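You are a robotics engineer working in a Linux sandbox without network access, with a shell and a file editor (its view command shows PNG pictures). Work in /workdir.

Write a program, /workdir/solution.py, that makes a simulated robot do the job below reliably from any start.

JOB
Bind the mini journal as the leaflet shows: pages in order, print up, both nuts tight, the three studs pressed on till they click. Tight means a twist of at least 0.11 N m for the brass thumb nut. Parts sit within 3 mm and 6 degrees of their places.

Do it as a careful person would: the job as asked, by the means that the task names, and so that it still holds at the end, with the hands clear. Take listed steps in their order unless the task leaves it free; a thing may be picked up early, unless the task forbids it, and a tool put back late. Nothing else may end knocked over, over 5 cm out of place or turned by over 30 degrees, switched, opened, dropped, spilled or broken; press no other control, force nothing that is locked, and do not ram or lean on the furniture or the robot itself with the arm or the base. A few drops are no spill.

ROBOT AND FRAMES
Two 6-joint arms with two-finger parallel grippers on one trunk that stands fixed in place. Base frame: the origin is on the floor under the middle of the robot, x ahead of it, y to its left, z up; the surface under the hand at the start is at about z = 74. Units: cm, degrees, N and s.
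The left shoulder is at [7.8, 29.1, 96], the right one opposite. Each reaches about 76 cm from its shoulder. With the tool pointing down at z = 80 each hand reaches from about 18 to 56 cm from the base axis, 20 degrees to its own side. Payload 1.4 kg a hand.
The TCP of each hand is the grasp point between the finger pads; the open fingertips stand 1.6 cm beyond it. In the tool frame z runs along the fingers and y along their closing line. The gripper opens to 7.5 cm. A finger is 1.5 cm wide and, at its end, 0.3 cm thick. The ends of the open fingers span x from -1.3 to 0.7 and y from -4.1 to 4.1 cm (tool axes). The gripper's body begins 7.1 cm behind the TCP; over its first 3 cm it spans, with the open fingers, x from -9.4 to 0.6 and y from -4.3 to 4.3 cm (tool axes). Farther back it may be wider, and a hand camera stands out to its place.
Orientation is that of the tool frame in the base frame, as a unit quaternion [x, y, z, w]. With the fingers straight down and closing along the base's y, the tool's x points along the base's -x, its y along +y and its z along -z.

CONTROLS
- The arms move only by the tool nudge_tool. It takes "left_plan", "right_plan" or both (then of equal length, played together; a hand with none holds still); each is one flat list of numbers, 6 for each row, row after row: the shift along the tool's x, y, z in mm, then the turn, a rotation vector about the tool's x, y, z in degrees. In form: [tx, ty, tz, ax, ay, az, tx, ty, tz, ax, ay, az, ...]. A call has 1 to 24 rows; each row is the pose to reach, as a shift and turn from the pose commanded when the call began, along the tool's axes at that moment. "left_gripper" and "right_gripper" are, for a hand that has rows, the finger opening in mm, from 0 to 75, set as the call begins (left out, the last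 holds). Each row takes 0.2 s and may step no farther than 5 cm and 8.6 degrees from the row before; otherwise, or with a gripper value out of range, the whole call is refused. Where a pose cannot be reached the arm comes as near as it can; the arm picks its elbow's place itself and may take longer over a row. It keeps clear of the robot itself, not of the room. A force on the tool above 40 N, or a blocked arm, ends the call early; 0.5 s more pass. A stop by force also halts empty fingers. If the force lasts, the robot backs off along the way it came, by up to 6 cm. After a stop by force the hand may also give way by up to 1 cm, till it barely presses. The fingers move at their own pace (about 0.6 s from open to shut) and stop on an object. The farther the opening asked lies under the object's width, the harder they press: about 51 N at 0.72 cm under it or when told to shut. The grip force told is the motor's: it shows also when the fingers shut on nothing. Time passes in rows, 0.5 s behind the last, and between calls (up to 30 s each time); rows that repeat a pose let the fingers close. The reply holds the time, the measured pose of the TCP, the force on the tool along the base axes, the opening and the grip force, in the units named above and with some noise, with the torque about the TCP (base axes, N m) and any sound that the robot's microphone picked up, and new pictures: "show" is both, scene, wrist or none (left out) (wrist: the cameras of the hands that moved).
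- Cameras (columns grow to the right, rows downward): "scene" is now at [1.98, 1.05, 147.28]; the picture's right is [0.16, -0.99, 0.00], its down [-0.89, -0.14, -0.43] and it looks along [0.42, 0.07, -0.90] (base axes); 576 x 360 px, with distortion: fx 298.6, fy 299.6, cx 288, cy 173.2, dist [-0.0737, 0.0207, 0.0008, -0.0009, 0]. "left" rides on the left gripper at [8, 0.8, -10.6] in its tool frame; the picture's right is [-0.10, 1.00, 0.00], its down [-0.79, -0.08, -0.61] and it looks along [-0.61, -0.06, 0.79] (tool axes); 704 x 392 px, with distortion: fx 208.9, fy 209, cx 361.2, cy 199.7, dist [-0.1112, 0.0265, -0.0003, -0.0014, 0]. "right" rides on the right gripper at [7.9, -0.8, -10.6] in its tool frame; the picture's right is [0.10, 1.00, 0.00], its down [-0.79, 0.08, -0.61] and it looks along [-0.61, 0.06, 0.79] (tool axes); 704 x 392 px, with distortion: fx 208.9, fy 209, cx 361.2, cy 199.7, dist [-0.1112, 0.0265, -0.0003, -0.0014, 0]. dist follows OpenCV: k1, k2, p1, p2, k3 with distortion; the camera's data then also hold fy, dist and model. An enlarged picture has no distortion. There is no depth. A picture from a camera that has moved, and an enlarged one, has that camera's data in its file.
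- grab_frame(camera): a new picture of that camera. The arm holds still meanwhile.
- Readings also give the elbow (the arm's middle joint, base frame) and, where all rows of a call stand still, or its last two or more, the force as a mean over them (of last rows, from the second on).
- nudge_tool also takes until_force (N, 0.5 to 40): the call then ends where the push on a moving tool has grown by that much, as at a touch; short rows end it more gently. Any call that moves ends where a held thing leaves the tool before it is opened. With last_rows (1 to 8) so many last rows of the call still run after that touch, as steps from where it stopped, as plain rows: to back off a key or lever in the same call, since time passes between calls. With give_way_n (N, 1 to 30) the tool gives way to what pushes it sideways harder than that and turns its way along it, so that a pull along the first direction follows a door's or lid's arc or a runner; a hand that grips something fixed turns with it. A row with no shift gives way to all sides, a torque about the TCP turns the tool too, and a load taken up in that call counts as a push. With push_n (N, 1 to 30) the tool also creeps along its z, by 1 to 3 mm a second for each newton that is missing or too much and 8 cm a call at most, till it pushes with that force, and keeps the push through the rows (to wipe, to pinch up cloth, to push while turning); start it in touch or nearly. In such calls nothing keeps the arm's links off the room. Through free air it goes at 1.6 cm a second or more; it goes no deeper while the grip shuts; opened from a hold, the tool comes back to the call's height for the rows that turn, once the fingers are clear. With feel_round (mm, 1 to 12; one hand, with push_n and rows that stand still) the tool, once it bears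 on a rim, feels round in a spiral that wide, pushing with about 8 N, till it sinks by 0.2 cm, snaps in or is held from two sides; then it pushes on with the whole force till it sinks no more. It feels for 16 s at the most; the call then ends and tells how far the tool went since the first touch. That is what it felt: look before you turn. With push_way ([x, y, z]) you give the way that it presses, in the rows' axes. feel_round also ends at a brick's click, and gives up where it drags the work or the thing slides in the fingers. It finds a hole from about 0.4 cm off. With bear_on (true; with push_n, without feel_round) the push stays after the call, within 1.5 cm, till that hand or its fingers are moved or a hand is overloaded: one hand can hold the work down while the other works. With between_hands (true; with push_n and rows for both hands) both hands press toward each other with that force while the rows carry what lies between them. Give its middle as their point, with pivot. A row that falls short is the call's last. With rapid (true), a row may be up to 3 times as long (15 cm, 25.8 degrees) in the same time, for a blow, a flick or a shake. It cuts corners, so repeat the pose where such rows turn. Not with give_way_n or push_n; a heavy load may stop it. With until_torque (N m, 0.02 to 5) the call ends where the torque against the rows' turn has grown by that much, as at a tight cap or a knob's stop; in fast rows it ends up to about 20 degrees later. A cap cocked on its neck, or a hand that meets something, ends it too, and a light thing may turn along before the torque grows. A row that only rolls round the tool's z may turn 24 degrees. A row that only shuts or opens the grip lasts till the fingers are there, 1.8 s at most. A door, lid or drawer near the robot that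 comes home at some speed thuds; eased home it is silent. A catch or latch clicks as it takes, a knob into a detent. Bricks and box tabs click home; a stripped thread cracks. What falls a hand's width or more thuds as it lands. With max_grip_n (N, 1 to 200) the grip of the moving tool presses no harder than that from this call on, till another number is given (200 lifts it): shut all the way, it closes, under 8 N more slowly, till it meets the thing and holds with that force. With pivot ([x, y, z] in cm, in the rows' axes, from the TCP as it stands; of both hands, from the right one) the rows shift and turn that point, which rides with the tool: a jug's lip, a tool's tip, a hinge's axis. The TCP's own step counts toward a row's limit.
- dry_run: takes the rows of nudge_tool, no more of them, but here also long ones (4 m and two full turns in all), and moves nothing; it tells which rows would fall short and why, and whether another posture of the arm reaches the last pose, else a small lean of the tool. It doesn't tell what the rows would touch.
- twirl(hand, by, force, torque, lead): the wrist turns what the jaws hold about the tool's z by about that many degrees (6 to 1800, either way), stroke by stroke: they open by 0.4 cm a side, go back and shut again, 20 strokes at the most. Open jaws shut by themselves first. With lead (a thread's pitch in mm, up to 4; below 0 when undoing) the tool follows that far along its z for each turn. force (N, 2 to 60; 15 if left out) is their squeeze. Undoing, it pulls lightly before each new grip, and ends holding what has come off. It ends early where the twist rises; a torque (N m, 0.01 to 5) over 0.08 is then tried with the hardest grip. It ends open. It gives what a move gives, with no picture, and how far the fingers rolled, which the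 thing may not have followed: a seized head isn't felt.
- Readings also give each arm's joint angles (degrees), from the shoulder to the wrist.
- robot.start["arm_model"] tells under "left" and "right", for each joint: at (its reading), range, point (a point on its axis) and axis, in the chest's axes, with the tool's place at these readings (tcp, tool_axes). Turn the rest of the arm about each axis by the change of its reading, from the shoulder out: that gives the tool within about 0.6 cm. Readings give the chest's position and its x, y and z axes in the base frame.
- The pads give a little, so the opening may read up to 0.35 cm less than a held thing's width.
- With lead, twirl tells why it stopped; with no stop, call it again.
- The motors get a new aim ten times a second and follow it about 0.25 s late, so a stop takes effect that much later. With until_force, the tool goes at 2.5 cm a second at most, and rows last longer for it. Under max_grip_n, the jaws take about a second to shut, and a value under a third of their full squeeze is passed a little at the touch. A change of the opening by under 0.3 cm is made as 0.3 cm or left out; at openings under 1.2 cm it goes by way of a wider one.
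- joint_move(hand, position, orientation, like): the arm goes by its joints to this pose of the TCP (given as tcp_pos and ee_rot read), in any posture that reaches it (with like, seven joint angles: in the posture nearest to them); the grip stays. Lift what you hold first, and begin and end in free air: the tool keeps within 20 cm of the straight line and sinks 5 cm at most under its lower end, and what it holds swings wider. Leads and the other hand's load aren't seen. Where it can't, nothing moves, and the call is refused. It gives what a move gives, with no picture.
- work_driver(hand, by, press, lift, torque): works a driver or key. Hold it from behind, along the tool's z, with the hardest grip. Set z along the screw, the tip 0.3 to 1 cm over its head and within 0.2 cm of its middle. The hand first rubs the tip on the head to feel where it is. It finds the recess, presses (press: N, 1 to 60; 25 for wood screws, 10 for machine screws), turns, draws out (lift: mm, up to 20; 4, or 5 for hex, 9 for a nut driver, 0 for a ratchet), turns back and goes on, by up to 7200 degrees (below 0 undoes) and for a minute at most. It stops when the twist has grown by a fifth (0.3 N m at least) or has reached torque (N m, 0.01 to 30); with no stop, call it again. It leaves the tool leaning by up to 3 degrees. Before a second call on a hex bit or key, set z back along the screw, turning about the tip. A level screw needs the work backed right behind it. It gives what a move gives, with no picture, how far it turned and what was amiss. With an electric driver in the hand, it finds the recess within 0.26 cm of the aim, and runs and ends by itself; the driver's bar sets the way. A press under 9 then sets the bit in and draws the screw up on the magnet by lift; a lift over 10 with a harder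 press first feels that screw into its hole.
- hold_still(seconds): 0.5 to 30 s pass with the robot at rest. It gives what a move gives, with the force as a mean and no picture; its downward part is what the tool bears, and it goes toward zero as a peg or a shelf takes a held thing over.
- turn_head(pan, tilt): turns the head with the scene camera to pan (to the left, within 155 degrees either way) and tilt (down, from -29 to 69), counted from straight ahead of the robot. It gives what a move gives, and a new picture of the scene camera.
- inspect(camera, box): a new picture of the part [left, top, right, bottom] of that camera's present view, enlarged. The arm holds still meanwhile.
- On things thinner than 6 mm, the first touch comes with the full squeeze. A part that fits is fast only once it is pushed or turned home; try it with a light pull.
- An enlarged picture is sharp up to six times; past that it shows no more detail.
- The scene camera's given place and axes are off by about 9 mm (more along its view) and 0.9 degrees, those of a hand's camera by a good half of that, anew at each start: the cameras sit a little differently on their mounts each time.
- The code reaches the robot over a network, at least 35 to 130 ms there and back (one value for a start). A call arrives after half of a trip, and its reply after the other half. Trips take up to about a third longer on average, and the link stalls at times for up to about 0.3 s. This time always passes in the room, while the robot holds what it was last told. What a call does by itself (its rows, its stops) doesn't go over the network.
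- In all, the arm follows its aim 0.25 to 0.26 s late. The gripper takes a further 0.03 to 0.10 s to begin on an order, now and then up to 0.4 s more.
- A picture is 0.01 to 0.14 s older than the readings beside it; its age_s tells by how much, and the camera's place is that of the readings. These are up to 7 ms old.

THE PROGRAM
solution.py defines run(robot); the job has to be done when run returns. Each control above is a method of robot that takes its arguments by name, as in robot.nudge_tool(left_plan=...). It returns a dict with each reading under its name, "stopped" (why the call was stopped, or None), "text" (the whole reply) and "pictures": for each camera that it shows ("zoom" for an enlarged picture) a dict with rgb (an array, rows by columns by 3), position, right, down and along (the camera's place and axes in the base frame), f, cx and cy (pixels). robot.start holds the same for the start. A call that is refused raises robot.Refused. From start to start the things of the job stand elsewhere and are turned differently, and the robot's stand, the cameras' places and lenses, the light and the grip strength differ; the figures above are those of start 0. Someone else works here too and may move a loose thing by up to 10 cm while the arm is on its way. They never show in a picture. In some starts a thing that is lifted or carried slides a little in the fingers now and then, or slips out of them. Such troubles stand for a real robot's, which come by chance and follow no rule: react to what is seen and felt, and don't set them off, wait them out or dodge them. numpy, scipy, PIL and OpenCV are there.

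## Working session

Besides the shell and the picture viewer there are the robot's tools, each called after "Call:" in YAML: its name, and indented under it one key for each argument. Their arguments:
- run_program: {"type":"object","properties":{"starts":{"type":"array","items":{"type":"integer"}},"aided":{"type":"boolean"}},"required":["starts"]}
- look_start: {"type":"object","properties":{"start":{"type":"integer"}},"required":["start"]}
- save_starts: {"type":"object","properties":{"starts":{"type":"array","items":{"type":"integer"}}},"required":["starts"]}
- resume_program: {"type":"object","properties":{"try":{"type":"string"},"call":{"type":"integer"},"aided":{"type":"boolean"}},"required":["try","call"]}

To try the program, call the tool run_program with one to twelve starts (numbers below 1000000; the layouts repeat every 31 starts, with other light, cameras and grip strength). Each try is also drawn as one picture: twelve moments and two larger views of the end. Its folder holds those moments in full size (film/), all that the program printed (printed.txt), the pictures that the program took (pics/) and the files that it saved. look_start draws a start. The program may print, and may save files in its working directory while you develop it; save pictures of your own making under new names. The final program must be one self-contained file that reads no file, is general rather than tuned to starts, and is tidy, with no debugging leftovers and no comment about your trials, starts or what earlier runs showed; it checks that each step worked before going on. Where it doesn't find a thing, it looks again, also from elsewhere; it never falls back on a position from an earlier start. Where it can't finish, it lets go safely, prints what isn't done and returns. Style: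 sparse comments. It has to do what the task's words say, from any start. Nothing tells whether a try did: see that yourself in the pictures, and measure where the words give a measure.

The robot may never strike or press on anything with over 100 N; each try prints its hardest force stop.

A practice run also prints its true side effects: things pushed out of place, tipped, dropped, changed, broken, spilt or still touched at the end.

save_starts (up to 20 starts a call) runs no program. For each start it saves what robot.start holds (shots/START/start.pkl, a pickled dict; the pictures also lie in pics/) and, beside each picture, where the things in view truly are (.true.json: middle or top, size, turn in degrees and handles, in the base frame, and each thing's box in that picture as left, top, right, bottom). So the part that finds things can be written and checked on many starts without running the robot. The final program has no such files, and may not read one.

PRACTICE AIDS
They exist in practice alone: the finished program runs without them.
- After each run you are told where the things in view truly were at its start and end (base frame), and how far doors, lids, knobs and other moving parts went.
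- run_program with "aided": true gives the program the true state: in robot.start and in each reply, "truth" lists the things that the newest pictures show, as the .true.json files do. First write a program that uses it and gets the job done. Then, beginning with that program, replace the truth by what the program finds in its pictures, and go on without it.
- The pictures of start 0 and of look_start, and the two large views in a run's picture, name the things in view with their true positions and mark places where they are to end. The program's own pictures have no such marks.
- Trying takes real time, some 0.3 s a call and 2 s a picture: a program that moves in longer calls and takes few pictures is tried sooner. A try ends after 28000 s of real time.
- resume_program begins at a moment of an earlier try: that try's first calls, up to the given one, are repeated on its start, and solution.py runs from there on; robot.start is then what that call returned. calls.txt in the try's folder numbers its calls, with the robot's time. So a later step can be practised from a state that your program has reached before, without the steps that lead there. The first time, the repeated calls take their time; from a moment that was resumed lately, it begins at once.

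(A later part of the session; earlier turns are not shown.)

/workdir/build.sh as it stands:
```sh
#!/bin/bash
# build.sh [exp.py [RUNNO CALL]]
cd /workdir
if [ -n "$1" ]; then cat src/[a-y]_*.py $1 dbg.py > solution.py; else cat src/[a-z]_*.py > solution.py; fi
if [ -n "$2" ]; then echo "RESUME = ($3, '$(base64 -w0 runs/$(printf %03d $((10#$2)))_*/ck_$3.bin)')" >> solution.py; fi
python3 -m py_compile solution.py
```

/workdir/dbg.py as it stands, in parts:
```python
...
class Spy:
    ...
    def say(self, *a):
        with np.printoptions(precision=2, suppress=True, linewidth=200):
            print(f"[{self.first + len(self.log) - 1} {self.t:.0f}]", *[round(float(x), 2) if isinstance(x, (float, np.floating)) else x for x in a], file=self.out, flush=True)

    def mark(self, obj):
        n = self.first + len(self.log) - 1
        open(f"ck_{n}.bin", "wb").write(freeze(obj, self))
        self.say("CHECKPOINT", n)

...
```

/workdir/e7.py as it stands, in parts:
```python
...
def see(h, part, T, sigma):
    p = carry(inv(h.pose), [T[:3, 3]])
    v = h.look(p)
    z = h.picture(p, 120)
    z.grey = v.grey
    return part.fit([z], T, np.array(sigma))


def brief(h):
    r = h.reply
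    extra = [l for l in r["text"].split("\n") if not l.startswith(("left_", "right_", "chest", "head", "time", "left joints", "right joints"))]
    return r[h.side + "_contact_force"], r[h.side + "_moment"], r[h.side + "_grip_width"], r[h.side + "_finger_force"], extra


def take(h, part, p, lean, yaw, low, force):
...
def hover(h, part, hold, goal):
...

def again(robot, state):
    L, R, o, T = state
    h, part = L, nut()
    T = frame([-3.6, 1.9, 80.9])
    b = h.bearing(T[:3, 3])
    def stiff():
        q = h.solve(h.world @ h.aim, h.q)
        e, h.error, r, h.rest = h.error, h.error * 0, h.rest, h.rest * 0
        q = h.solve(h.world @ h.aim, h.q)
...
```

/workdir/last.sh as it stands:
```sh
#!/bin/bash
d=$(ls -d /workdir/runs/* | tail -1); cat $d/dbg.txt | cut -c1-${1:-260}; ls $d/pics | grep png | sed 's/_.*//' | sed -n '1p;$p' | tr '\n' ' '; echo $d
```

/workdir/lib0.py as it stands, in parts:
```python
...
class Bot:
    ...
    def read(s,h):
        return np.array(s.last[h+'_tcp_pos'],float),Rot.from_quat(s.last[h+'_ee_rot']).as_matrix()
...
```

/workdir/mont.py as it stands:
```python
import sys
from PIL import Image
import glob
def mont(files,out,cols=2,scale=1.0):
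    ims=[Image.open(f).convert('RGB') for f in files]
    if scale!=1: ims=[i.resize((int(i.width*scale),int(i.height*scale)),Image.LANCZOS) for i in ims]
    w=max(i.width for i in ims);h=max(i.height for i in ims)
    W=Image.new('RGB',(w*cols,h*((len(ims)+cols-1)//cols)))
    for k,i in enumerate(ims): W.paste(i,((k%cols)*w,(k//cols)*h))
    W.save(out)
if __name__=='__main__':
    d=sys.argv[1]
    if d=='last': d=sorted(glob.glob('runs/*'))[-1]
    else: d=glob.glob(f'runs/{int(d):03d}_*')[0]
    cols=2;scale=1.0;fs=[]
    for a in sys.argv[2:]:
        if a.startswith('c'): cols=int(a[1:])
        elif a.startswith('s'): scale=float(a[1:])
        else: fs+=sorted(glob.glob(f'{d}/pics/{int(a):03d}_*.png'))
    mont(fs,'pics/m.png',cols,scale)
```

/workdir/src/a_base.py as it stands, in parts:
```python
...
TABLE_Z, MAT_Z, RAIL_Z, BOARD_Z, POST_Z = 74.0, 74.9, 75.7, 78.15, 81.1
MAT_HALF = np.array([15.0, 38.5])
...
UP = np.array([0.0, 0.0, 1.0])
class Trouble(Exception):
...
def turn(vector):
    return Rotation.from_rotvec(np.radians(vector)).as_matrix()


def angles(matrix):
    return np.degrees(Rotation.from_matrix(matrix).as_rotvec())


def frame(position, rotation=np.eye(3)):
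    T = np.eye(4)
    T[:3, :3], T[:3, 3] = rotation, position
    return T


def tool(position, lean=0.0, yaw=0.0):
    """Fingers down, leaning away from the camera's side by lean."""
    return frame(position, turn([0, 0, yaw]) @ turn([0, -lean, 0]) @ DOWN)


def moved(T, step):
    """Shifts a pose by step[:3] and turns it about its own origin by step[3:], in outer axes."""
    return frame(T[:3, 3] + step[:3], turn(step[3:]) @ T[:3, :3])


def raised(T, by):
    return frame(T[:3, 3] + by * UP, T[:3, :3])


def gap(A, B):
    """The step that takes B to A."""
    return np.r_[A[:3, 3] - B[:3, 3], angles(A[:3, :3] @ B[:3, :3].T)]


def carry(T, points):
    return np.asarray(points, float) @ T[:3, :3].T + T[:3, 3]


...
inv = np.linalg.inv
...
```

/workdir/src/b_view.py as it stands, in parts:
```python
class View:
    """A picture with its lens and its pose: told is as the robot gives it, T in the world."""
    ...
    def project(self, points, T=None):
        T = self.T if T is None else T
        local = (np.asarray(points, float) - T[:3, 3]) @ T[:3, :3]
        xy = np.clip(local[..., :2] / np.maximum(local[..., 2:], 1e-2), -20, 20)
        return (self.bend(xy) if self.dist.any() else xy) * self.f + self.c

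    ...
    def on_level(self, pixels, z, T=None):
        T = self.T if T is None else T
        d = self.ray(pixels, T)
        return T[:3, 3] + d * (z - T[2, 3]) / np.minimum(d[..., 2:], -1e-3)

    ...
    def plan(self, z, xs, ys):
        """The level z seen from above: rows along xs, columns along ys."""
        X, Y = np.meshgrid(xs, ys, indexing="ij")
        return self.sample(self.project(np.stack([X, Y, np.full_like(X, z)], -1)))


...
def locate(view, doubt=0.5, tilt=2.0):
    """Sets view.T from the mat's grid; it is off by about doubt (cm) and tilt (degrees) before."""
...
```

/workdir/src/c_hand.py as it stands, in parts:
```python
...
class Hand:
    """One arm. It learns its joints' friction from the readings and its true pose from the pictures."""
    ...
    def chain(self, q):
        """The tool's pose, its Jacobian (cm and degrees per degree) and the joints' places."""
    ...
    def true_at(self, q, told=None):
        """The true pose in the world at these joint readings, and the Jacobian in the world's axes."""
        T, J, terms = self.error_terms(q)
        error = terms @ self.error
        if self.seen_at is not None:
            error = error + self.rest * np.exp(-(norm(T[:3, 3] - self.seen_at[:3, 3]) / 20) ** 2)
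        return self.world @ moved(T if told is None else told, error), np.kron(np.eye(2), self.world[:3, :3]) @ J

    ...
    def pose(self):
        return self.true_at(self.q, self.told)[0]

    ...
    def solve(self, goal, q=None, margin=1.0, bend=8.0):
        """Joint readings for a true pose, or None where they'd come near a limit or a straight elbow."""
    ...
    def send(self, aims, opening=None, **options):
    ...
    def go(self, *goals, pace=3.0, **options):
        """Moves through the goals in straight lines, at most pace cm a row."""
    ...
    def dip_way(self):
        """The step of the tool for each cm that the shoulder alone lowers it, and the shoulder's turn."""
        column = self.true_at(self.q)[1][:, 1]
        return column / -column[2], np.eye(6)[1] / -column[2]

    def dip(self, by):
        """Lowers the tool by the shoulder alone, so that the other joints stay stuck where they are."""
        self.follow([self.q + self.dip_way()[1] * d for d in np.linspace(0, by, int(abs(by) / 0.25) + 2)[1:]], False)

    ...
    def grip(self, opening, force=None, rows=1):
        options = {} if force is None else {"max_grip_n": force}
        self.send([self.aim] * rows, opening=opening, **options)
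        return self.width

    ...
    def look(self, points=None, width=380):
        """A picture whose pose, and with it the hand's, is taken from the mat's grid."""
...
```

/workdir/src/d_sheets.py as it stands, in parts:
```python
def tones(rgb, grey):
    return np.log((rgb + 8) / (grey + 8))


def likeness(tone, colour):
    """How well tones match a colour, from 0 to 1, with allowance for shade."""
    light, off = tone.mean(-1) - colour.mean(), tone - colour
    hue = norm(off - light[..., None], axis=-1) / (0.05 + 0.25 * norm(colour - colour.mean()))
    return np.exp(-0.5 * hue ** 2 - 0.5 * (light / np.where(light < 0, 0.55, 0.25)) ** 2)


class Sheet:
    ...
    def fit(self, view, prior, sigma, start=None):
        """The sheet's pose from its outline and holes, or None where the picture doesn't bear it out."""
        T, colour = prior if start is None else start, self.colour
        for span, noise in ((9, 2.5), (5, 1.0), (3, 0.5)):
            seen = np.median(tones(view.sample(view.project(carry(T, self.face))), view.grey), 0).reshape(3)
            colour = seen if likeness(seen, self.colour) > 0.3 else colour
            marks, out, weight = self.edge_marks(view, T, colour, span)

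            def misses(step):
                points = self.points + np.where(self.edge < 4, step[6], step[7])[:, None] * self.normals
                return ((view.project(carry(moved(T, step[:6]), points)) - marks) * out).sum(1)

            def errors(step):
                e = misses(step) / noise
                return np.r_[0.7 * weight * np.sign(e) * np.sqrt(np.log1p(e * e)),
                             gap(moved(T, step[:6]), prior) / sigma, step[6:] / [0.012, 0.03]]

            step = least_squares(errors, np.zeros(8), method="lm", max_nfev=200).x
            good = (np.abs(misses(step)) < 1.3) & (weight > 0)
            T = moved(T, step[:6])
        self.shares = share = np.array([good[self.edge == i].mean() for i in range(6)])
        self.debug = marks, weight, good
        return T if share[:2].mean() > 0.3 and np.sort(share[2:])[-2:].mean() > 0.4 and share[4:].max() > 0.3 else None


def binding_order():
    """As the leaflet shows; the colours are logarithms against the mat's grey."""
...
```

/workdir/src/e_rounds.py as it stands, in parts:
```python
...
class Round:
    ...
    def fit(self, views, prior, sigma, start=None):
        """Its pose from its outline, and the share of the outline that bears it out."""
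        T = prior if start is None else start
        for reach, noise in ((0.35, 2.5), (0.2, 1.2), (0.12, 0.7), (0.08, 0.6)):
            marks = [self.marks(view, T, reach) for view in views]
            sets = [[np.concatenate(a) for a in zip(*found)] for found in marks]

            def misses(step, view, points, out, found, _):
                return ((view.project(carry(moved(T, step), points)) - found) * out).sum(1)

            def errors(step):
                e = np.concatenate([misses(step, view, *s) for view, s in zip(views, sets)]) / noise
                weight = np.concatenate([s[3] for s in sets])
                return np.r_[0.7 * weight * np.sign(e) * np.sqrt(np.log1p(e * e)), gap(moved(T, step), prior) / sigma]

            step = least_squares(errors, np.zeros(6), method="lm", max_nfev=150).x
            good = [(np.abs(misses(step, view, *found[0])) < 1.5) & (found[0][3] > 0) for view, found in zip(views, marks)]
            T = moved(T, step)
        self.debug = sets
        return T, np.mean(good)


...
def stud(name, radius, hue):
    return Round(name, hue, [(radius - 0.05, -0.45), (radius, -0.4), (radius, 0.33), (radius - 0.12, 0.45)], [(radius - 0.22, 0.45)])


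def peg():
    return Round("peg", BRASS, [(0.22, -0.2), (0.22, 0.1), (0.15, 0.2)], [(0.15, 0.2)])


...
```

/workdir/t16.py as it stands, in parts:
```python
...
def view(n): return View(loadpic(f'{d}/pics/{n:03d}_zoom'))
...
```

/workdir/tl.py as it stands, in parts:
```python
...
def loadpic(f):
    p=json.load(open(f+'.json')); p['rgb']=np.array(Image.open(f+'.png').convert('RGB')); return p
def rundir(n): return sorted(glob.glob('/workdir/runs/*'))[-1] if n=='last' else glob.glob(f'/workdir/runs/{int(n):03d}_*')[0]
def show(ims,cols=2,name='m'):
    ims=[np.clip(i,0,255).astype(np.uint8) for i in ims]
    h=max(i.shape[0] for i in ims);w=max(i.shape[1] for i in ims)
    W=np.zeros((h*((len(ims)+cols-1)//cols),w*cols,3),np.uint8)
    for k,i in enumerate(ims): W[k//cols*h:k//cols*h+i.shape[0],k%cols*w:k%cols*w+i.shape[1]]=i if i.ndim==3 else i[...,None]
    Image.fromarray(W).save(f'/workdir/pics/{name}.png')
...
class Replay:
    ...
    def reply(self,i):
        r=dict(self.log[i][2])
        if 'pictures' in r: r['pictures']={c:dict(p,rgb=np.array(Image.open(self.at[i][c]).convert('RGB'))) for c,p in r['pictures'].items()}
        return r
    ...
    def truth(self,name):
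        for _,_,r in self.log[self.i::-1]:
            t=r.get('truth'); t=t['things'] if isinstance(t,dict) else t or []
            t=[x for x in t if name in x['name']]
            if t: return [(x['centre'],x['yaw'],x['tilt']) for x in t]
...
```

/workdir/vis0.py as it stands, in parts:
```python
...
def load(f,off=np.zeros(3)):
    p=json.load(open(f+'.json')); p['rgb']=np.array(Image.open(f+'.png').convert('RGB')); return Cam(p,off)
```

```bash
cd /workdir && python3 - <<'E'
s=open('src/e_rounds.py').read()
s=s.replace('''                return ((view.project(carry(moved(T, step), points)) - found) * out).sum(1)
''','''                return ((view.project(carry(moved(T, step[:6]), points * (1 + step[6]))) - found) * out).sum(1)
''').replace('''                return np.r_[0.7 * weight * np.sign(e) * np.sqrt(np.log1p(e * e)), gap(moved(T, step), prior) / sigma]
''','''                return np.r_[0.7 * weight * np.sign(e) * np.sqrt(np.log1p(e * e)),
                             gap(moved(T, step[:6]), prior) / sigma, step[6] / 0.03]
''').replace('np.zeros(6), method','np.zeros(7), method').replace('            T = moved(T, step)\n','            T = moved(T, step[:6])\n').replace('0.88','0.89')
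open('src/e_rounds.py','w').write(s)
s=open('e6.py').read()
open('e7.py','w').write(s[:s.index('def again')]+'''STIFFNESS = np.array([1.4, 1.4, 1.4, 0.17, 0.17, 0.17])


def again(robot, state):
    L, R, o, T = state
    h = L
    h.go(raised(h.pose, 3))
    for part, p, x, lean, yaw in ((stud('green', .85, (.21, .49, .30)), [-9.66, -4.76, 75.35], 0, 5, -50), (stud('red', .95, (.61, .22, .17)), [-12.43, 6.42, 75.35], 3.6, 14, -30)):
        hold = take(h, part, p, lean, yaw, -0.25, 200)
        h.go(raised(h.pose, 85 - h.pose[2, 3]))
        goal = frame([x, -1, 80.3 + 0.45])
        h.go(raised(goal, 3) @ inv(hold))
        P, s = see(h, peg(), frame([x, -1, 80.1]), [0.15, 0.15, 0.02, 0.1, 0.1, 0.1])
        say("peg", P[:3, 3], s)
        goal = frame([*P[:2, 3], 80.3 + 0.45])
        way = h.dip_way()[0]
        hold = hover(h, part, hold, frame(goal[:3, 3] - 0.3 * way[:3] + 0.1 * way[:3] * [1, 1, 0]))
        mark((L, R, o, hold))
        def report(label):
            say(label, brief(h))
            T, s = see(h, part, h.pose @ hold, [0.05, 0.05, 0.05, 4, 4, 0.1])
            say("   at", gap(T, goal), "slip", gap(T, h.pose @ hold), s, robot.truth(part.name + " cover"))
        h.dip(0.5)
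        report("dip")
        q0 = h.q
        J = h.true_at(h.q)[1]
        lever = (h.pose @ hold)[:3, 3] - h.pose[:3, 3]
        per_newton = (np.degrees(J[:3].T @ -UP) + J[3:].T @ np.cross(lever, -UP)) / 100 / STIFFNESS
        say("per newton", per_newton)
        for F in (4, 8, 12, 16, 20, 24, 28):
            h.send([h.chain(q0 + h.lag.mean(0) + per_newton * f)[0] for f in (F - 2, F, F, F)], give_way_n=30)
            report(F)
            if "click" in h.reply["text"]:
                break
        h.send([h.chain(h.q + h.lag.mean(0) + per_newton * f)[0] for f in (F * 0.6, F * 0.3, 0, 0)], give_way_n=30)
        report("eased")
        h.grip(2.8)
        h.go(raised(h.pose, 3))
        h.look()
        say(robot.truth(part.name + " cover"))
    mark((L, R, o, T))
''')
E
./build.sh e7.py 32 619
```

```text
(no output)
```

Call:
resume_program:
  try: "032_start17"
  call: 619
  aided: true

```text
start 17: the program ran to its end; ended at 944 s after 123 calls; force stops 0; side effects: none; picture: runs/033_start17/film.png
truly, at the start (base frame, cm): red page middle [35.0, 31.5, 75.8], turned -90.0 degrees; yellow page middle [50.0, -5.4, 75.8], turned -90.0 degrees; blue page middle [50.0, 40.5, 75.8], turned -90.0 degrees; brown page middle [35.0, -14.5, 75.8], turned -90.0 degrees; pink page middle [50.0, 22.5, 75.8], turned -90.0 degrees; green page middle [35.0, 40.6, 75.8], turned -90.0 degrees; orange page middle [35.0, -5.5, 75.8], turned -90.0 degrees; purple page middle [50.0, 31.6, 75.8], turned -90.0 degrees; teal page middle [35.0, 22.5, 75.8], turned -90.0 degrees; rose-printed cover middle [50.0, -14.5, 76.0], turned -90.0 degrees; dark spine strip middle [50.0, -23.0, 75.8], turned -90.0 degrees; red cover stud middle [30.1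, 14.9, 75.3], turned 119.0 degrees; green cover stud middle [32.9, 3.7, 75.3], turned -95.0 degrees; brass thumb nut middle [58.7, 1.0, 74.8], turned -92.0 degrees; brass thumb nut middle [54.7, 7.5, 75.6], turned -84.0 degrees; journal back board middle [42.5, 8.5, 79.5], turned -90.0 degrees
truly, at the end (base frame, cm): red page middle [42.5, 8.5, 78.2], turned -90.0 degrees; yellow page middle [42.4, 8.6, 78.4], turned -90.0 degrees; blue page middle [42.4, 8.5, 78.5], turned -90.0 degrees; brown page middle [42.4, 8.6, 78.8], turned -90.0 degrees; pink page middle [42.5, 8.5, 79.0], turned -90.0 degrees; green page middle [42.5, 8.6, 79.1], turned -90.0 degrees; orange page middle [42.4, 8.6, 79.3], turned -90.0 degrees; purple page middle [42.5, 8.6, 79.5], turned -90.0 degrees; teal page middle [42.5, 8.5, 79.6], turned -90.0 degrees; rose-printed cover middle [42.4, 8.5, 80.0], turned -90.0 degrees; dark spine strip middle [42.4, 10.4, 80.0], turned -90.0 degrees; red cover stud middle [46.0, 7.5, 80.4], turned 117.0 degrees; green cover stud middle [42.4, 7.5, 80.4], turned -99.0 degrees; blue cover stud middle [58.3, -15.0, 74.8], turned -24.0 degrees; brass thumb nut middle [58.7, 1.0, 74.8], turned -92.0 degrees; brass thumb nut middle [38.9, 10.4, 80.8], turned -143.0 degrees
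```

```bash
cd /workdir && ./last.sh 400 | sed 's/np.float64//g; s/  */ /g'
```

```text
[632 862] pick True 1.58 [-0.02 0. -0.01 1.13 0.4 -0. ] 0.52
[636 866] peg [-0.01 -1.07 80.1 ] 0.97
[639 868] hover [ 0.16 -0.05 1.62 0.03 0.66 -0.11] slip [ 0.02 -0.02 -0.04 0.27 1.05 -0.05] 0.42 78.7
[642 870] hover [-0.15 0.08 -0.06 -0.47 0.56 0.19] slip [-0. -0.01 -0.01 -0.64 0.44 -0.03] 0.35 82.5
[648 876] hover [-0.03 -0.02 -0.01 -0.98 0.91 -4.45] slip [ 0.02 -0.04 -0.06 -0.1 0.17 0.07] 0.35 82.3
[648 876] CHECKPOINT 648
[649 878] dip ([0.6, -0.3, 0.0], [0.0, 0.01, 0.02], 1.58, 54.6, [])
[651 878] at [-0.04 -0.01 -0.22 -2.2 1.12 -4.58] slip [ 0. -0.01 -0.02 -1.52 -0.15 -0.12] 0.37 [([42.4, 7.4, 80.7], -99.0, 1)]
[651 878] per newton [ 0. 0.3 0.17 0.01 -0.03 0. ]
[652 880] 4 ([-0.5, -1.0, 0.9], [0.01, -0.01, -0.04], 1.58, 54.4, [])
[654 880] at [-0.06 -0.01 -0.41 -1.39 1.28 -4.41] slip [ 0.01 -0.03 -0.05 -0.73 -0.08 0.04] 0.37 [([42.4, 7.4, 80.5], -99.0, 0)]
[655 882] 8 ([0.1, 0.3, 6.6], [-0.02, 0.01, -0.01], 1.58, 54.1, [])
[657 882] at [-0.06 -0.02 -0.47 -1.79 1.16 -4.41] slip [ 0.02 -0.04 -0.06 -1.15 -0.19 0.04] 0.35 [([42.4, 7.4, 80.5], -99.0, 0)]
[658 884] 12 ([0.7, -0.5, 9.8], [-0.02, 0.04, -0.02], 1.58, 54.1, [])
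[660 884] at [-0.07 -0.01 -0.46 -1.83 0.93 -4.39] slip [ 0.01 -0.03 -0.04 -1.21 -0.41 0.06] 0.35 [([42.4, 7.4, 80.5], -99.0, 0)]
[661 886] 16 ([0.1, 0.3, 12.6], [-0.01, -0.02, 0.0], 1.58, 53.8, [])
[663 886] at [-0.06 -0.02 -0.48 -0.72 1.22 -4.5 ] slip [ 0.02 -0.04 -0.06 -0.11 -0.18 -0.06] 0.4 [([42.4, 7.4, 80.5], -99.0, 0)]
[664 888] 20 ([0.1, -1.7, 15.7], [0.0, 0.0, 0.02], 1.58, 53.7, ['heard: snap'])
[666 888] at [-0.03 -0.04 -0.56 -1.02 1.1 -4.39] slip [ 0.02 -0.03 -0.05 -0.4 -0.27 0.06] 0.4 [([42.4, 7.4, 80.4], -99.0, 0)]
[667 889] 24 ([2.0, -1.0, 21.2], [0.0, 0.06, 0.02], 1.58, 54.2, [])
[669 889] at [-0.02 -0.06 -0.6 -1.55 1.35 -4.39] slip [ 0.03 -0.06 -0.08 -0.92 0.02 0.09] 0.4 [([42.4, 7.4, 80.4], -99.0, 0)]
[670 891] 28 ([0.2, -0.2, 24.1], [-0.02, 0.01, 0.04], 1.58, 53.2, [])
[672 891] at [-0.11 -0.08 -0.57 -0.19 3.16 -4.58] slip [-0.06 -0.07 -0.05 0.47 1.74 -0.09] 0.2 [([42.4, 7.4, 80.4], -99.0, 0)]
[673 893] eased ([-1.2, 1.0, 2.4], [0.02, -0.03, -0.01], 1.58, 54.3, [])
[675 893] at [ 0.13 -0.14 -0.01 -1. 0.59 -4.49] slip [ 0.14 -0.19 0.49 -0.41 -0.82 -0.09] 0.17 [([42.4, 7.4, 80.4], -99.0, 0)]
[678 896] [([42.4, 7.4, 80.4], -99.0, 0)]
[690 906] pick True 1.76 [-0. -0.01 0. -0.04 0.9 -0. ] 0.68
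[694 911] peg [ 3.56 -1.12 80.1 ] 0.78
[697 913] hover [ 0.09 0.01 1.53 1.44 1.42 -0.12] slip [-0.01 0.02 -0.02 1.44 1.48 0.05] 0.52 81.3
[700 915] hover [-0.04 -0.09 -0.21 -0.87 -0.59 0.05] slip [ 0.03 -0.02 -0.01 -0.88 -0.65 0.07] 0.58 86.8
[706 920] hover [-0.08 0.12 -0.18 -0.19 -0.82 -3.07] slip [-0. 0. 0.01 -0.16 -0.08 -0.13] 0.57 86.8
[709 922] hover [ 0.01 0.09 -0.05 -0.53 -0.85 -2.36] slip [ 0.01 -0.01 -0.01 -0.03 0.09 -0.09] 0.58 86.8
[712 924] hover [-0.02 0.04 -0.06 -0.71 -0.76 -1.67] slip [ 0. -0. -0. 0. 0. -0.04] 0.57 86.8
[712 924] CHECKPOINT 712
[713 926] dip ([2.1, -1.0, -0.5], [-0.05, 0.01, 0.01], 1.76, 54.2, [])
[715 926] at [ 0. 0.02 0.02 -0.66 -1.15 -1.66] slip [-0. 0. 0. -0.03 -0.53 0.01] 0.62 [([46.1, 7.4, 80.8], 117.0, 2)]
[715 926] per newton [ 0. 0.32 0.2 0.27 0.02 -0. ]
[716 928] 4 ([0.4, -0.8, 0.5], [-0.01, 0.01, -0.03], 1.76, 54.1, [])
[718 928] at [-0.11 0.09 -0.08 -0.57 -0.73 -1.75] slip [ 0.03 -0.02 -0.03 -0.11 -0.42 -0.08] 0.65 [([45.9, 7.5, 80.7], 117.0, 1)]
[719 930] 8 ([1.2, -1.1, 5.2], [-0.03, 0.03, 0.0], 1.76, 53.6, [])
[721 930] at [-0.09 0.1 -0.27 -0.36 -0.44 -1.64] slip [ 0.01 -0. -0.01 0.06 -0.05 0.01] 0.63 [([45.9, 7.5, 80.5], 117.0, 1)]
[722 931] 12 ([1.7, -0.9, 9.2], [0.02, 0.02, 0.04], 1.76, 54.4, [])
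[724 931] at [-0.09 0.11 -0.28 -0.38 -0.74 -1.7 ] slip [ 0.01 -0. -0.01 0.02 -0.35 -0.03] 0.62 [([45.9, 7.5, 80.5], 117.0, 1)]
[725 933] 16 ([0.2, -0.4, 12.9], [0.04, -0.03, 0.0], 1.76, 54.0, [])
[727 933] at [-0.1 0.13 -0.28 -0.49 -0.99 -1.74] slip [-0.01 0.01 0.01 -0.13 -0.6 -0.06] 0.62 [([45.9, 7.5, 80.5], 117.0, 1)]
[728 935] 20 ([1.7, -2.0, 17.2], [0.02, -0.01, -0.03], 1.76, 54.2, ['heard: snap'])
[730 935] at [-0.04 0.09 -0.4 -0.67 -0.84 -1.68] slip [ 0.02 -0.01 -0.01 -0.26 -0.34 0.01] 0.65 [([46.0, 7.5, 80.4], 117.0, 1)]
[731 937] 24 ([1.5, -1.0, 20.6], [-0.06, 0.01, 0.01], 1.76, 54.0, [])
[733 937] at [-0.07 0.11 -0.37 -0.6 -0.79 -1.75] slip [-0.01 0.01 0.01 -0.24 -0.31 -0.06] 0.65 [([46.0, 7.5, 80.4], 117.0, 1)]
[734 939] 28 ([2.1, -1.6, 21.3], [-0.07, -0.1, 0.02], 1.76, 54.2, [])
[736 939] at [-0.03 0.08 -0.42 -0.48 -0.6 -1.71] slip [ 0.03 -0.02 -0.03 -0.22 -0.25 -0.02] 0.67 [([46.0, 7.5, 80.4], 117.0, 1)]
[737 941] eased ([-0.4, 0.0, 2.9], [0.02, 0.04, 0.02], 1.76, 53.9, [])
[739 941] at [ 0.53 -0.25 0.36 -1.93 -3.02 -1.67] slip [ 0.59 -0.35 0.74 -1.66 -2.66 0.05] 0.07 [([46.0, 7.5, 80.4], 117.0, 1)]
[742 944] [([46.0, 7.5, 80.4], 117.0, 0)]
[742 944] CHECKPOINT 742
687 807 /workdir/runs/033_start17
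```

```bash
cd /workdir; ls runs/033*/pics | grep png | sed 's/_.*//' | tail -12 | tr '\n' ' '; python3 mont.py 33 800 801 803 804 740 807 c2 s0.9
```

```text
789 791 792 794 795 797 798 800 801 803 804 807 
```

View /workdir/pics/m.png

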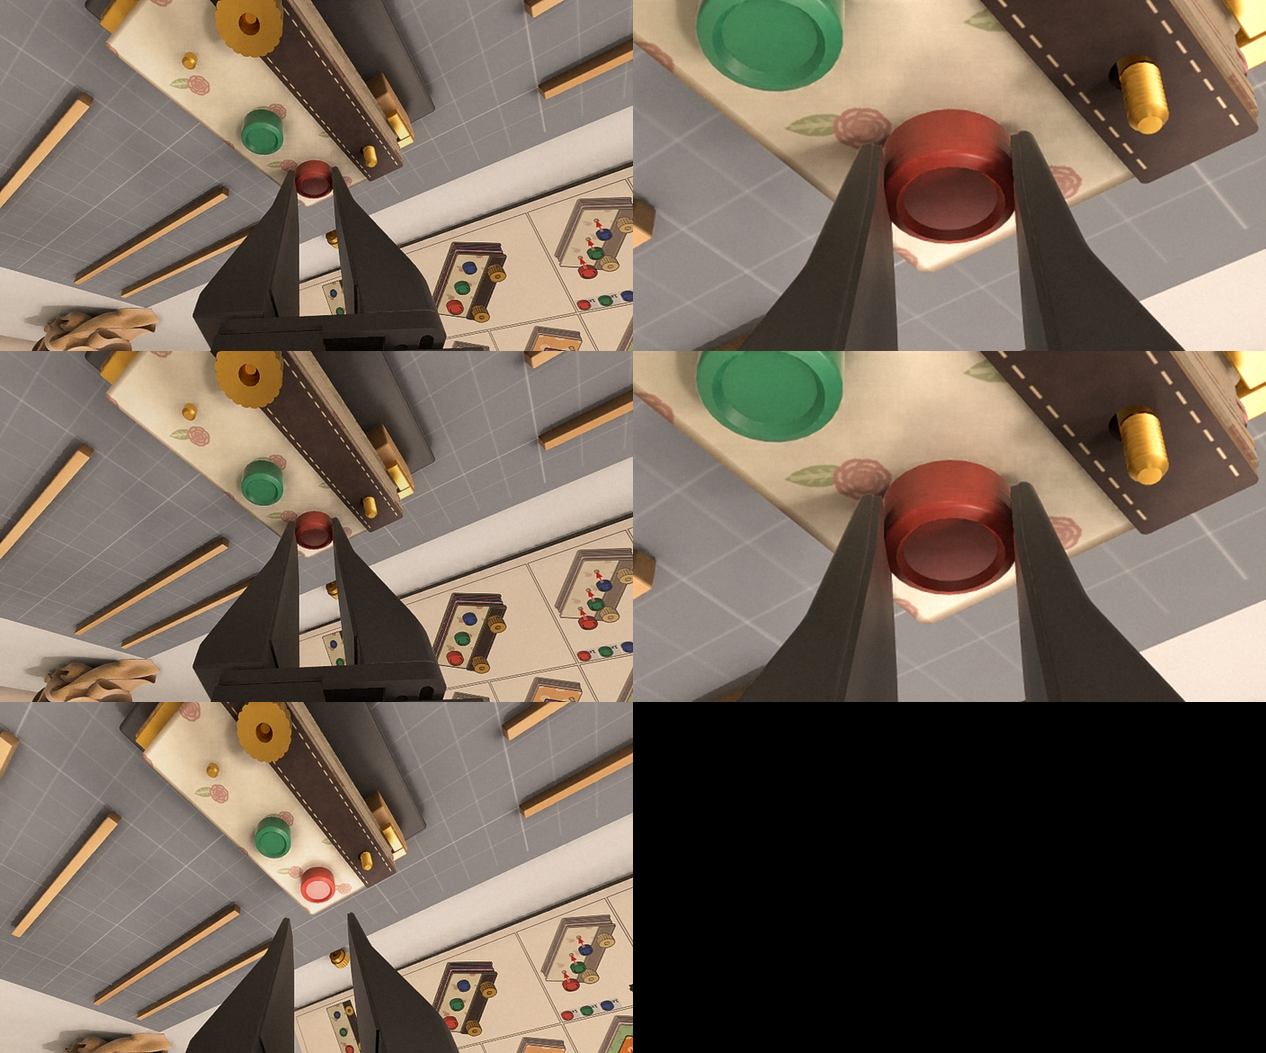

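```bash
cd /workdir; python3 - <<'E'
from mont import mont
mont([f'shots/{s}/pics/000_scene.png' for s in (3,8,12,14,21,25,30,45,70)],'pics/m.png',3,0.85)
E
```

```text
(no output)
```

View /workdir/pics/m.png

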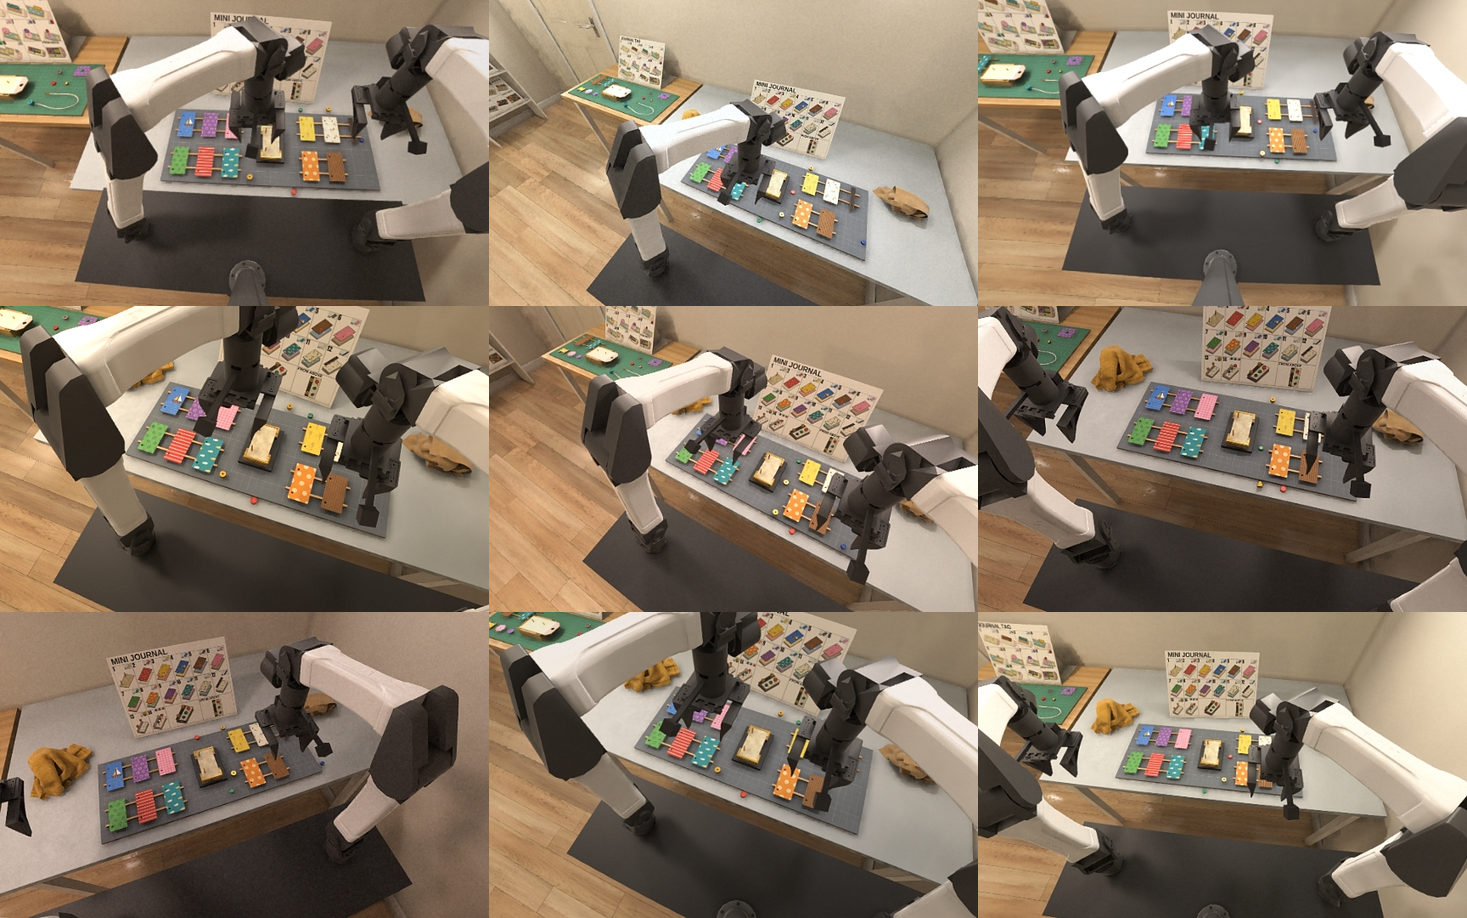

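```bash
cd /workdir && cat > src/f_search.py <<'E'


JIG_HALF = np.array([7.0, 4.8])
BENCH = np.array([[-20.0, -46.0], [22.0, 46.0]])


def within(points, half):
    return (np.abs(np.asarray(points)[..., :2]) < half).all(-1)


def lattice(low, high, step):
    xs, ys = (np.arange(a, b + step / 2, step) for a, b in zip(low, high))
    return xs, ys, np.stack(np.meshgrid(xs, ys, indexing="ij"), -1)


def find_mat(view):
    """The world frame in the base frame, from the mat, darker than the table, with the darker jig in its middle."""
    spots = lattice(-MAT_HALF - 3, MAT_HALF + 3, 0.5)[2]
    table = ~within(spots, MAT_HALF + 0.7)
    jig = within(spots, JIG_HALF - 0.2) & (np.abs(spots[..., 1]) > 3.6)
    mat = within(spots, MAT_HALF - 0.3) & (~within(spots, MAT_HALF - 1.8) | within(spots, [15, 9]) & ~within(spots, [12, 5.6]))
    pattern, known = (0.6 * table - 0.8 * jig).astype(np.float32), (table | jig | mat).astype(np.uint8)
    xs, ys, _ = lattice([5, -75], [90, 75], 0.5)
    best, world = 0.3, None
    for yaw in range(-12, 13, 2):
        R = frame([0, 0, 0], turn([0, 0, yaw]))
        view.T = inv(R) @ view.told
        light = np.log(view.plan(MAT_Z, xs, ys).mean(-1) + 20)
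        score = np.nan_to_num(cv2.matchTemplate(light, pattern, cv2.TM_CCOEFF_NORMED, mask=known), posinf=0)
        i, j = np.unravel_index(score.argmax(), score.shape)
        if score[i, j] > best:
            best, world = score[i, j], R @ frame([xs[i] - spots[0, 0, 0], ys[j] - spots[0, 0, 1], 0])
    if world is None:
        raise Trouble("the mat doesn't show")
    return world


def spot_sheet(sheet, views):
    """The place, clear of the jig, where the sheet's colour best fills its outline, or None."""
    xs, ys, spots = lattice(*BENCH, 0.25)
    near = lattice([-7, -7], [7, 7], 0.25)[2]
    half, best, pose = sheet.corners[-1, :2], 0.22, None
    for view in views:
        like = likeness(tones(view.plan(RAIL_Z, xs, ys), view.grey), sheet.colour).astype(np.float32)
        like[within(spots, JIG_HALF + [1.5, 0.5])] = 0
        for yaw in range(-90, 90, 6):
            local = near @ turn([0, 0, yaw])[:2, :2]
            inside, around = within(local, half - 0.1), within(local, half + 1.2) & ~within(local, half + 0.3)
            score = cv2.filter2D(like, -1, inside / inside.sum() - around / around.sum(), borderType=cv2.BORDER_CONSTANT)
            i, j = np.unravel_index(score.argmax(), score.shape)
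            if score[i, j] > best:
                best, pose = score[i, j], frame([xs[i], ys[j], RAIL_Z + sheet.thickness], turn([0, 0, yaw]))
    sheet.score = best
    return pose


def spot_round(part, views):
    """Places where a blob has the part's colour and about its size, the likeliest first."""
    found = []
    for view in views:
        mask = (cv2.GaussianBlur(part.like(view).astype(np.float32), (0, 0), 1.0) > 0.5).astype(np.uint8)
        count, labels, stats, middles = cv2.connectedComponentsWithStats(mask)
        for (left, top, width, height, area), middle in zip(stats[1:], middles[1:]):
            place = view.on_level(middle, MAT_Z + part.height / 2)
            if not within(place, MAT_HALF):
                place = view.on_level(middle, TABLE_Z + part.height / 2)
            hull = cv2.convexHull(view.project(part.shell + place).astype(np.float32))
            size = area / max(cv2.contourArea(hull), 1)
            spread = max(width, height) / max(np.ptp(hull, axis=0).max(), 1)
            on_bench = (place[:2] > BENCH[0]).all() and (place[:2] < BENCH[1]).all()
            if on_bench and 0.3 < size < 1.6 and spread < 1.4 and view.inside(middle):
                found.append((abs(np.log(size)) + abs(np.log(spread)), place))
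    return [place for _, place in sorted(found, key=lambda f: f[0])]
E
cat > t18.py <<'E'
exec(open('tl.py').read())
Ls=pickle.load(open('layouts.pkl','rb'))
for d in sorted(glob.glob('shots/*'),key=lambda d:int(d[6:])):
    s=int(d[6:]); T=Ls[s%31]; o=np.array([t for t in T if t['name']=='teal page'][0]['centre'][:2])+[7.5,-14]
    v=View(loadpic(d+'/pics/000_scene'))
    try: W=find_mat(v); print(s,W[:2,3]-o,round(angles(W[:3,:3])[2]),end=' | ')
    except Trouble: print(s,'none',end=' | ')
E
time python3 t18.py
```

```text
0 [  0.  -20.5] 0 | 1 [-0.66  0.55] -2 | 2 [-1. -1.] 0 | 3 [ 0.  -1.5] 0 | 4 [36.77  3.37] 12 | 5 [23.43 15.67] 8 | 6 [-1.5  0. ] 0 | 7 [ -1.5 -28. ] 0 | 8 [-3.  -0.5] 0 | 9 [ -2.5 -34.5] 0 | 10 [0.5 0.5] 0 | 11 [ 1.31 -0.52] -2 | 12 [1. 1.] 0 | 13 [0.5 0. ] 0 | 14 [ 0.41 -2.49] -2 | 15 [-1.5  1. ] 0 | 16 [-1.5 -2.5] 0 | 17 [-1.  -0.5] 0 | 18 [-0.5  0.5] 0 | 19 [-1.   9.5] 0 | 20 [-0.5  0. ] 0 | 21 [16.5 20. ] 0 | 22 [-0.5  0.5] 0 | 23 [0.5 3. ] 0 | 24 [15.91 16.48] -2 | 25 [ -0.32 -27.19] 2 | 26 [ -2.18 -22.1 ] 2 | 27 [ 0.  -0.5] 0 | 28 [ -2.  -28.5] 0 | 29 [0. 0.] 0 | 30 [-0.5 18.5] 0 | 31 [1.  0.5] 0 | 32 [18.67 13.29] -4 | 33 [ 16.37 -32.46] 2 | 34 [-0.5  1. ] 0 | 35 [0.  0.5] 0 | 37 [ -1. -28.] 0 | 39 [ 0.5 16.5] 0 | 43 [1.5 0.5] 0 | 45 [  1.46 -25.97] 2 | 46 [1.  0.5] 0 | 48 [  0.5 -25.5] 0 | 55 [  1.5 -29.5] 0 | 57 [ -2.5 -22.5] 0 | 63 [0.36 1.01] -2 | 65 [ 0. -2.] 0 | 68 [-1.06 -1.12] -2 | 70 [ -2. -25.] 0 | 74 [-1.27 12.39] -2 | 76 [ -1.93 -26.42] -2 | 77 [-1. -1.] 0 | 79 [21.56 17.45] -6 | 86 [-1. -2.] 0 | 88 [-1.   8.5] 0 | 94 [ 15.5 -40.5] 0 | 96 [1.  0.5] 0 | 
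real	0m8.951s
user	0m8.156s
sys	0m0.708s
```

```bash
cd /workdir && python3 - <<'E'
s=open('src/f_search.py').read()
a=s.index('def find_mat'); b=s.index('def spot_sheet')
s=s[:a]+'''def find_mat(view):
    """The world frame in the base frame: a grey mat on a lighter table, the dark jig and its light board in the middle."""
    spots = lattice(-MAT_HALF - 3, MAT_HALF + 3, 0.5)[2]
    mat = within(spots, MAT_HALF - 0.5) & ~within(spots, JIG_HALF + [3, 1])
    regions = [~within(spots, MAT_HALF + 1), mat, mat & within(spots, [15, 9]),
               within(spots, JIG_HALF) & ~within(spots, [9, 3.6]), within(spots, [5, 2.5])]
    xs, ys, _ = lattice([5, -75], [90, 75], 0.5)
    best, world = 0.01, None
    for yaw in range(-12, 13, 2):
        R = frame([0, 0, 0], turn([0, 0, yaw]))
        view.T = inv(R) @ view.told
        plan = view.plan(MAT_Z + 1, xs, ys) + 1
        light, tinted = plan.mean(-1), plan.min(-1) < 0.7 * plan.max(-1)
        for grey in np.geomspace(50, 160, 8):
            same = (np.abs(np.log(light / grey)) < 0.22) & ~tinted
            kinds = [light > 1.25 * grey, same, same, light < 0.8 * grey, light > 1.15 * grey]
            score = np.prod([0.05 + cv2.matchTemplate(kind.astype(np.float32), (region / region.sum()).astype(np.float32), cv2.TM_CCORR)
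                             for kind, region in zip(kinds, regions)], axis=0)
            i, j = np.unravel_index(score.argmax(), score.shape)
            if score[i, j] > best:
                best, world = score[i, j], R @ frame([xs[i] - spots[0, 0, 0], ys[j] - spots[0, 0, 1], 0])
    if world is None:
        raise Trouble("the mat doesn't show")
    view.best = best
    return world


'''+s[b:]
open('src/f_search.py','w').write(s)
E
sed -i "s/round(angles(W\[:3,:3\])\[2\]),end/round(angles(W[:3,:3])[2]),'%.2f'%v.best,end/" t18.py; time python3 t18.py
```

```text
0 [-0.5 -1. ] 0 0.42 | 1 [-1.16  0.56] -2 0.35 | 2 [-0.73 -1.04] 2 0.41 | 3 [-0.5 -1.5] 0 0.27 | 4 [-1.  1.] 0 0.19 | 5 [-1.5 -1. ] 0 0.40 | 6 [-0.73 -0.74] 4 0.10 | 7 [-1.04 -1.11] -2 0.45 | 8 [-3.  -1.5] 0 0.39 | 9 [-3.  -1.5] 0 0.29 | 10 [0.84 0.49] -2 0.43 | 11 [ 1.32 -0.02] -2 0.34 | 12 [1.31 0.29] -2 0.28 | 13 [ 0.  -0.5] 0 0.27 | 14 [ 0.  -2.5] 0 0.25 | 15 [-1.5  0. ] 0 0.21 | 16 [-1.  -2.5] 0 0.31 | 17 [-1.  -0.5] 0 0.47 | 18 [-0.5  0.5] 0 0.25 | 19 [-1.  -1.5] 0 0.55 | 20 [-0.5   0.04] -2 0.36 | 21 [0.  0.5] 0 0.34 | 22 [-0.5  0.5] 0 0.36 | 23 [0.5 1.5] 0 0.31 | 24 [1. 0.] 0 0.42 | 25 [-1.  0.] 0 0.40 | 26 [-3.  2.] 0 0.41 | 27 [-0.5 -0.5] 0 0.44 | 28 [-2. -2.] 0 0.36 | 29 [0.  0.5] 0 0.37 | 30 [-0.69  0.36] -2 0.43 | 31 [1.  0.5] 0 0.44 | 32 [ 1.79 -1.04] -2 0.35 | 33 [-0.5 -1. ] 0 0.40 | 34 [-1.   1.5] 0 0.40 | 35 [-0.5  0.5] 0 0.25 | 37 [-1.  0.] 0 0.39 | 39 [-0.13  1.18] -2 0.21 | 43 [1.  0.5] 0 0.27 | 45 [ 1.  -0.5] 0 0.35 | 46 [1. 0.] 0 0.32 | 48 [0.5 0. ] 0 0.38 | 55 [ 1.5 -1.5] 0 0.41 | 57 [-2.5  0. ] 0 0.41 | 63 [0. 1.] 0 0.30 | 65 [-0.28 -2.3 ] -2 0.33 | 68 [-1.  -0.5] 0 0.46 | 70 [-2.   2.5] 0 0.44 | 74 [-1.7 -0.1] -2 0.22 | 76 [-0.98  0.56] -2 0.39 | 77 [-1. -1.] 0 0.28 | 79 [ 0.5 -0.5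] 0 0.34 | 86 [-0.5 -1.5] 0 0.35 | 88 [-0.46  0.48] 2 0.10 | 94 [-0.21 -0.97] -2 0.42 | 96 [0.  0.5] 0 0.26 | 
real	0m42.125s
user	0m39.914s
sys	0m1.292s
```

```bash
cd /workdir && sed -i '/view.best = best/d' src/f_search.py; cat > t19.py <<'E'
exec(open('tl.py').read())
d=rundir(15); print(d)
v=View(loadpic(d+'/pics/003_scene')); W=find_mat(v); print(W[:2,3])
views=[]
for n in (4,5,6):
    z=View(loadpic(d+f'/pics/{n:03d}_zoom')); z.T=inv(W)@z.told; locate(z,1.0,2.0); views.append(z); print(z.support,gap(z.T,inv(W)@z.told))
ims=[]
for lev in (74.9,75.7):
    xs,ys,sp=lattice([-20,-44],[22,44],1/16)
    im=np.zeros(sp.shape[:2]+(3,),np.float32)
    for z,(a,b) in zip(views,((13,99),(-14,13),(-99,-14))):
        m=(ys>=a)&(ys<b); im[:,m]=z.plan(lev,xs,ys[m])
    for y in range(-40,41,5): im[:12 if y%10 else 24,(y+44)*16]=(255,0,0)
    ims.append(im)
show(ims[1:],1)
g=ims[0].mean(2)
for x in (-12.5,0,12.5):
    r=np.abs(np.diff(cv2.blur(g,(3,9))[int((x+20)*16)])); print('mat y edges',ys[:130][r[:130].argmax()],ys[-130:][r[-129:].argmax()])
w=ims[1][...,0]-ims[1][...,2]
for x in (-10.2,-4.8,4.8,10.2):
    r=w[int((x+20)*16)]>35; on=ys[r&(np.abs(ys)<38)]; print('rail',x,on.min(),on.max())
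for s in binding_order():
    T=spot_sheet(s,views); print(s.name,T[:2,3],round(angles(T[:3,:3])[2]),round(s.score,2),end='; ')
class Rb: pass
r=Rb(); r.start=pickle.load(open('shots/17/start.pkl','rb')); L=Hand(r,'left')
for lean in (30,35,40,45,50):
    G=tool([0,0,0],lean); c=carry(G,[0.6,0,1.76]); e=carry(G,[0,0,1.76])
    print(lean,max(d for d in np.arange(50,75,0.5) if L.solve(frame([6+d-e[0],30,74.4-c[2]],G[:3,:3]),margin=2,bend=10) is not None))
E
python3 t19.py
```

```text
/workdir/runs/015_start17
[42.   8.5]
61 [ 0.16 -0.09 -1.61  0.23 -0.05  0.19]
117 [ 0.05 -0.04 -1.7   0.21 -0.15  0.17]
96 [ 0.11 -0.18 -1.62  0.32 -0.09  0.18]
mat y edges -38.0 37.9375
mat y edges -38.0 39.5625
mat y edges -43.4375 41.9375
rail -10.2 -26.9375 36.0
rail -4.8 -26.9375 36.0
rail 4.8 -34.4375 36.0
rail 10.2 -34.4375 36.0
red page [-7.75 23.  ] 0 0.66; yellow page [  7.5 -14. ] 0 0.93; blue page [ 7.75 32.  ] 0 0.79; brown page [ -7.25 -23.  ] 0 0.9; pink page [ 7.75 14.25] 0 0.89; green page [-7.5  32.25] 0 0.92; orange page [ -7.5 -14. ] 0 0.77; purple page [ 7.75 23.25] 0 0.74; teal page [-7.25 14.  ] 0 0.75; cover [  7.5 -23. ] 0 0.81; spine strip [  7.25 -31.5 ] 0 0.77; 30 62.5
35 64.5
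40 66.5
45 68.5
50 70.5
```

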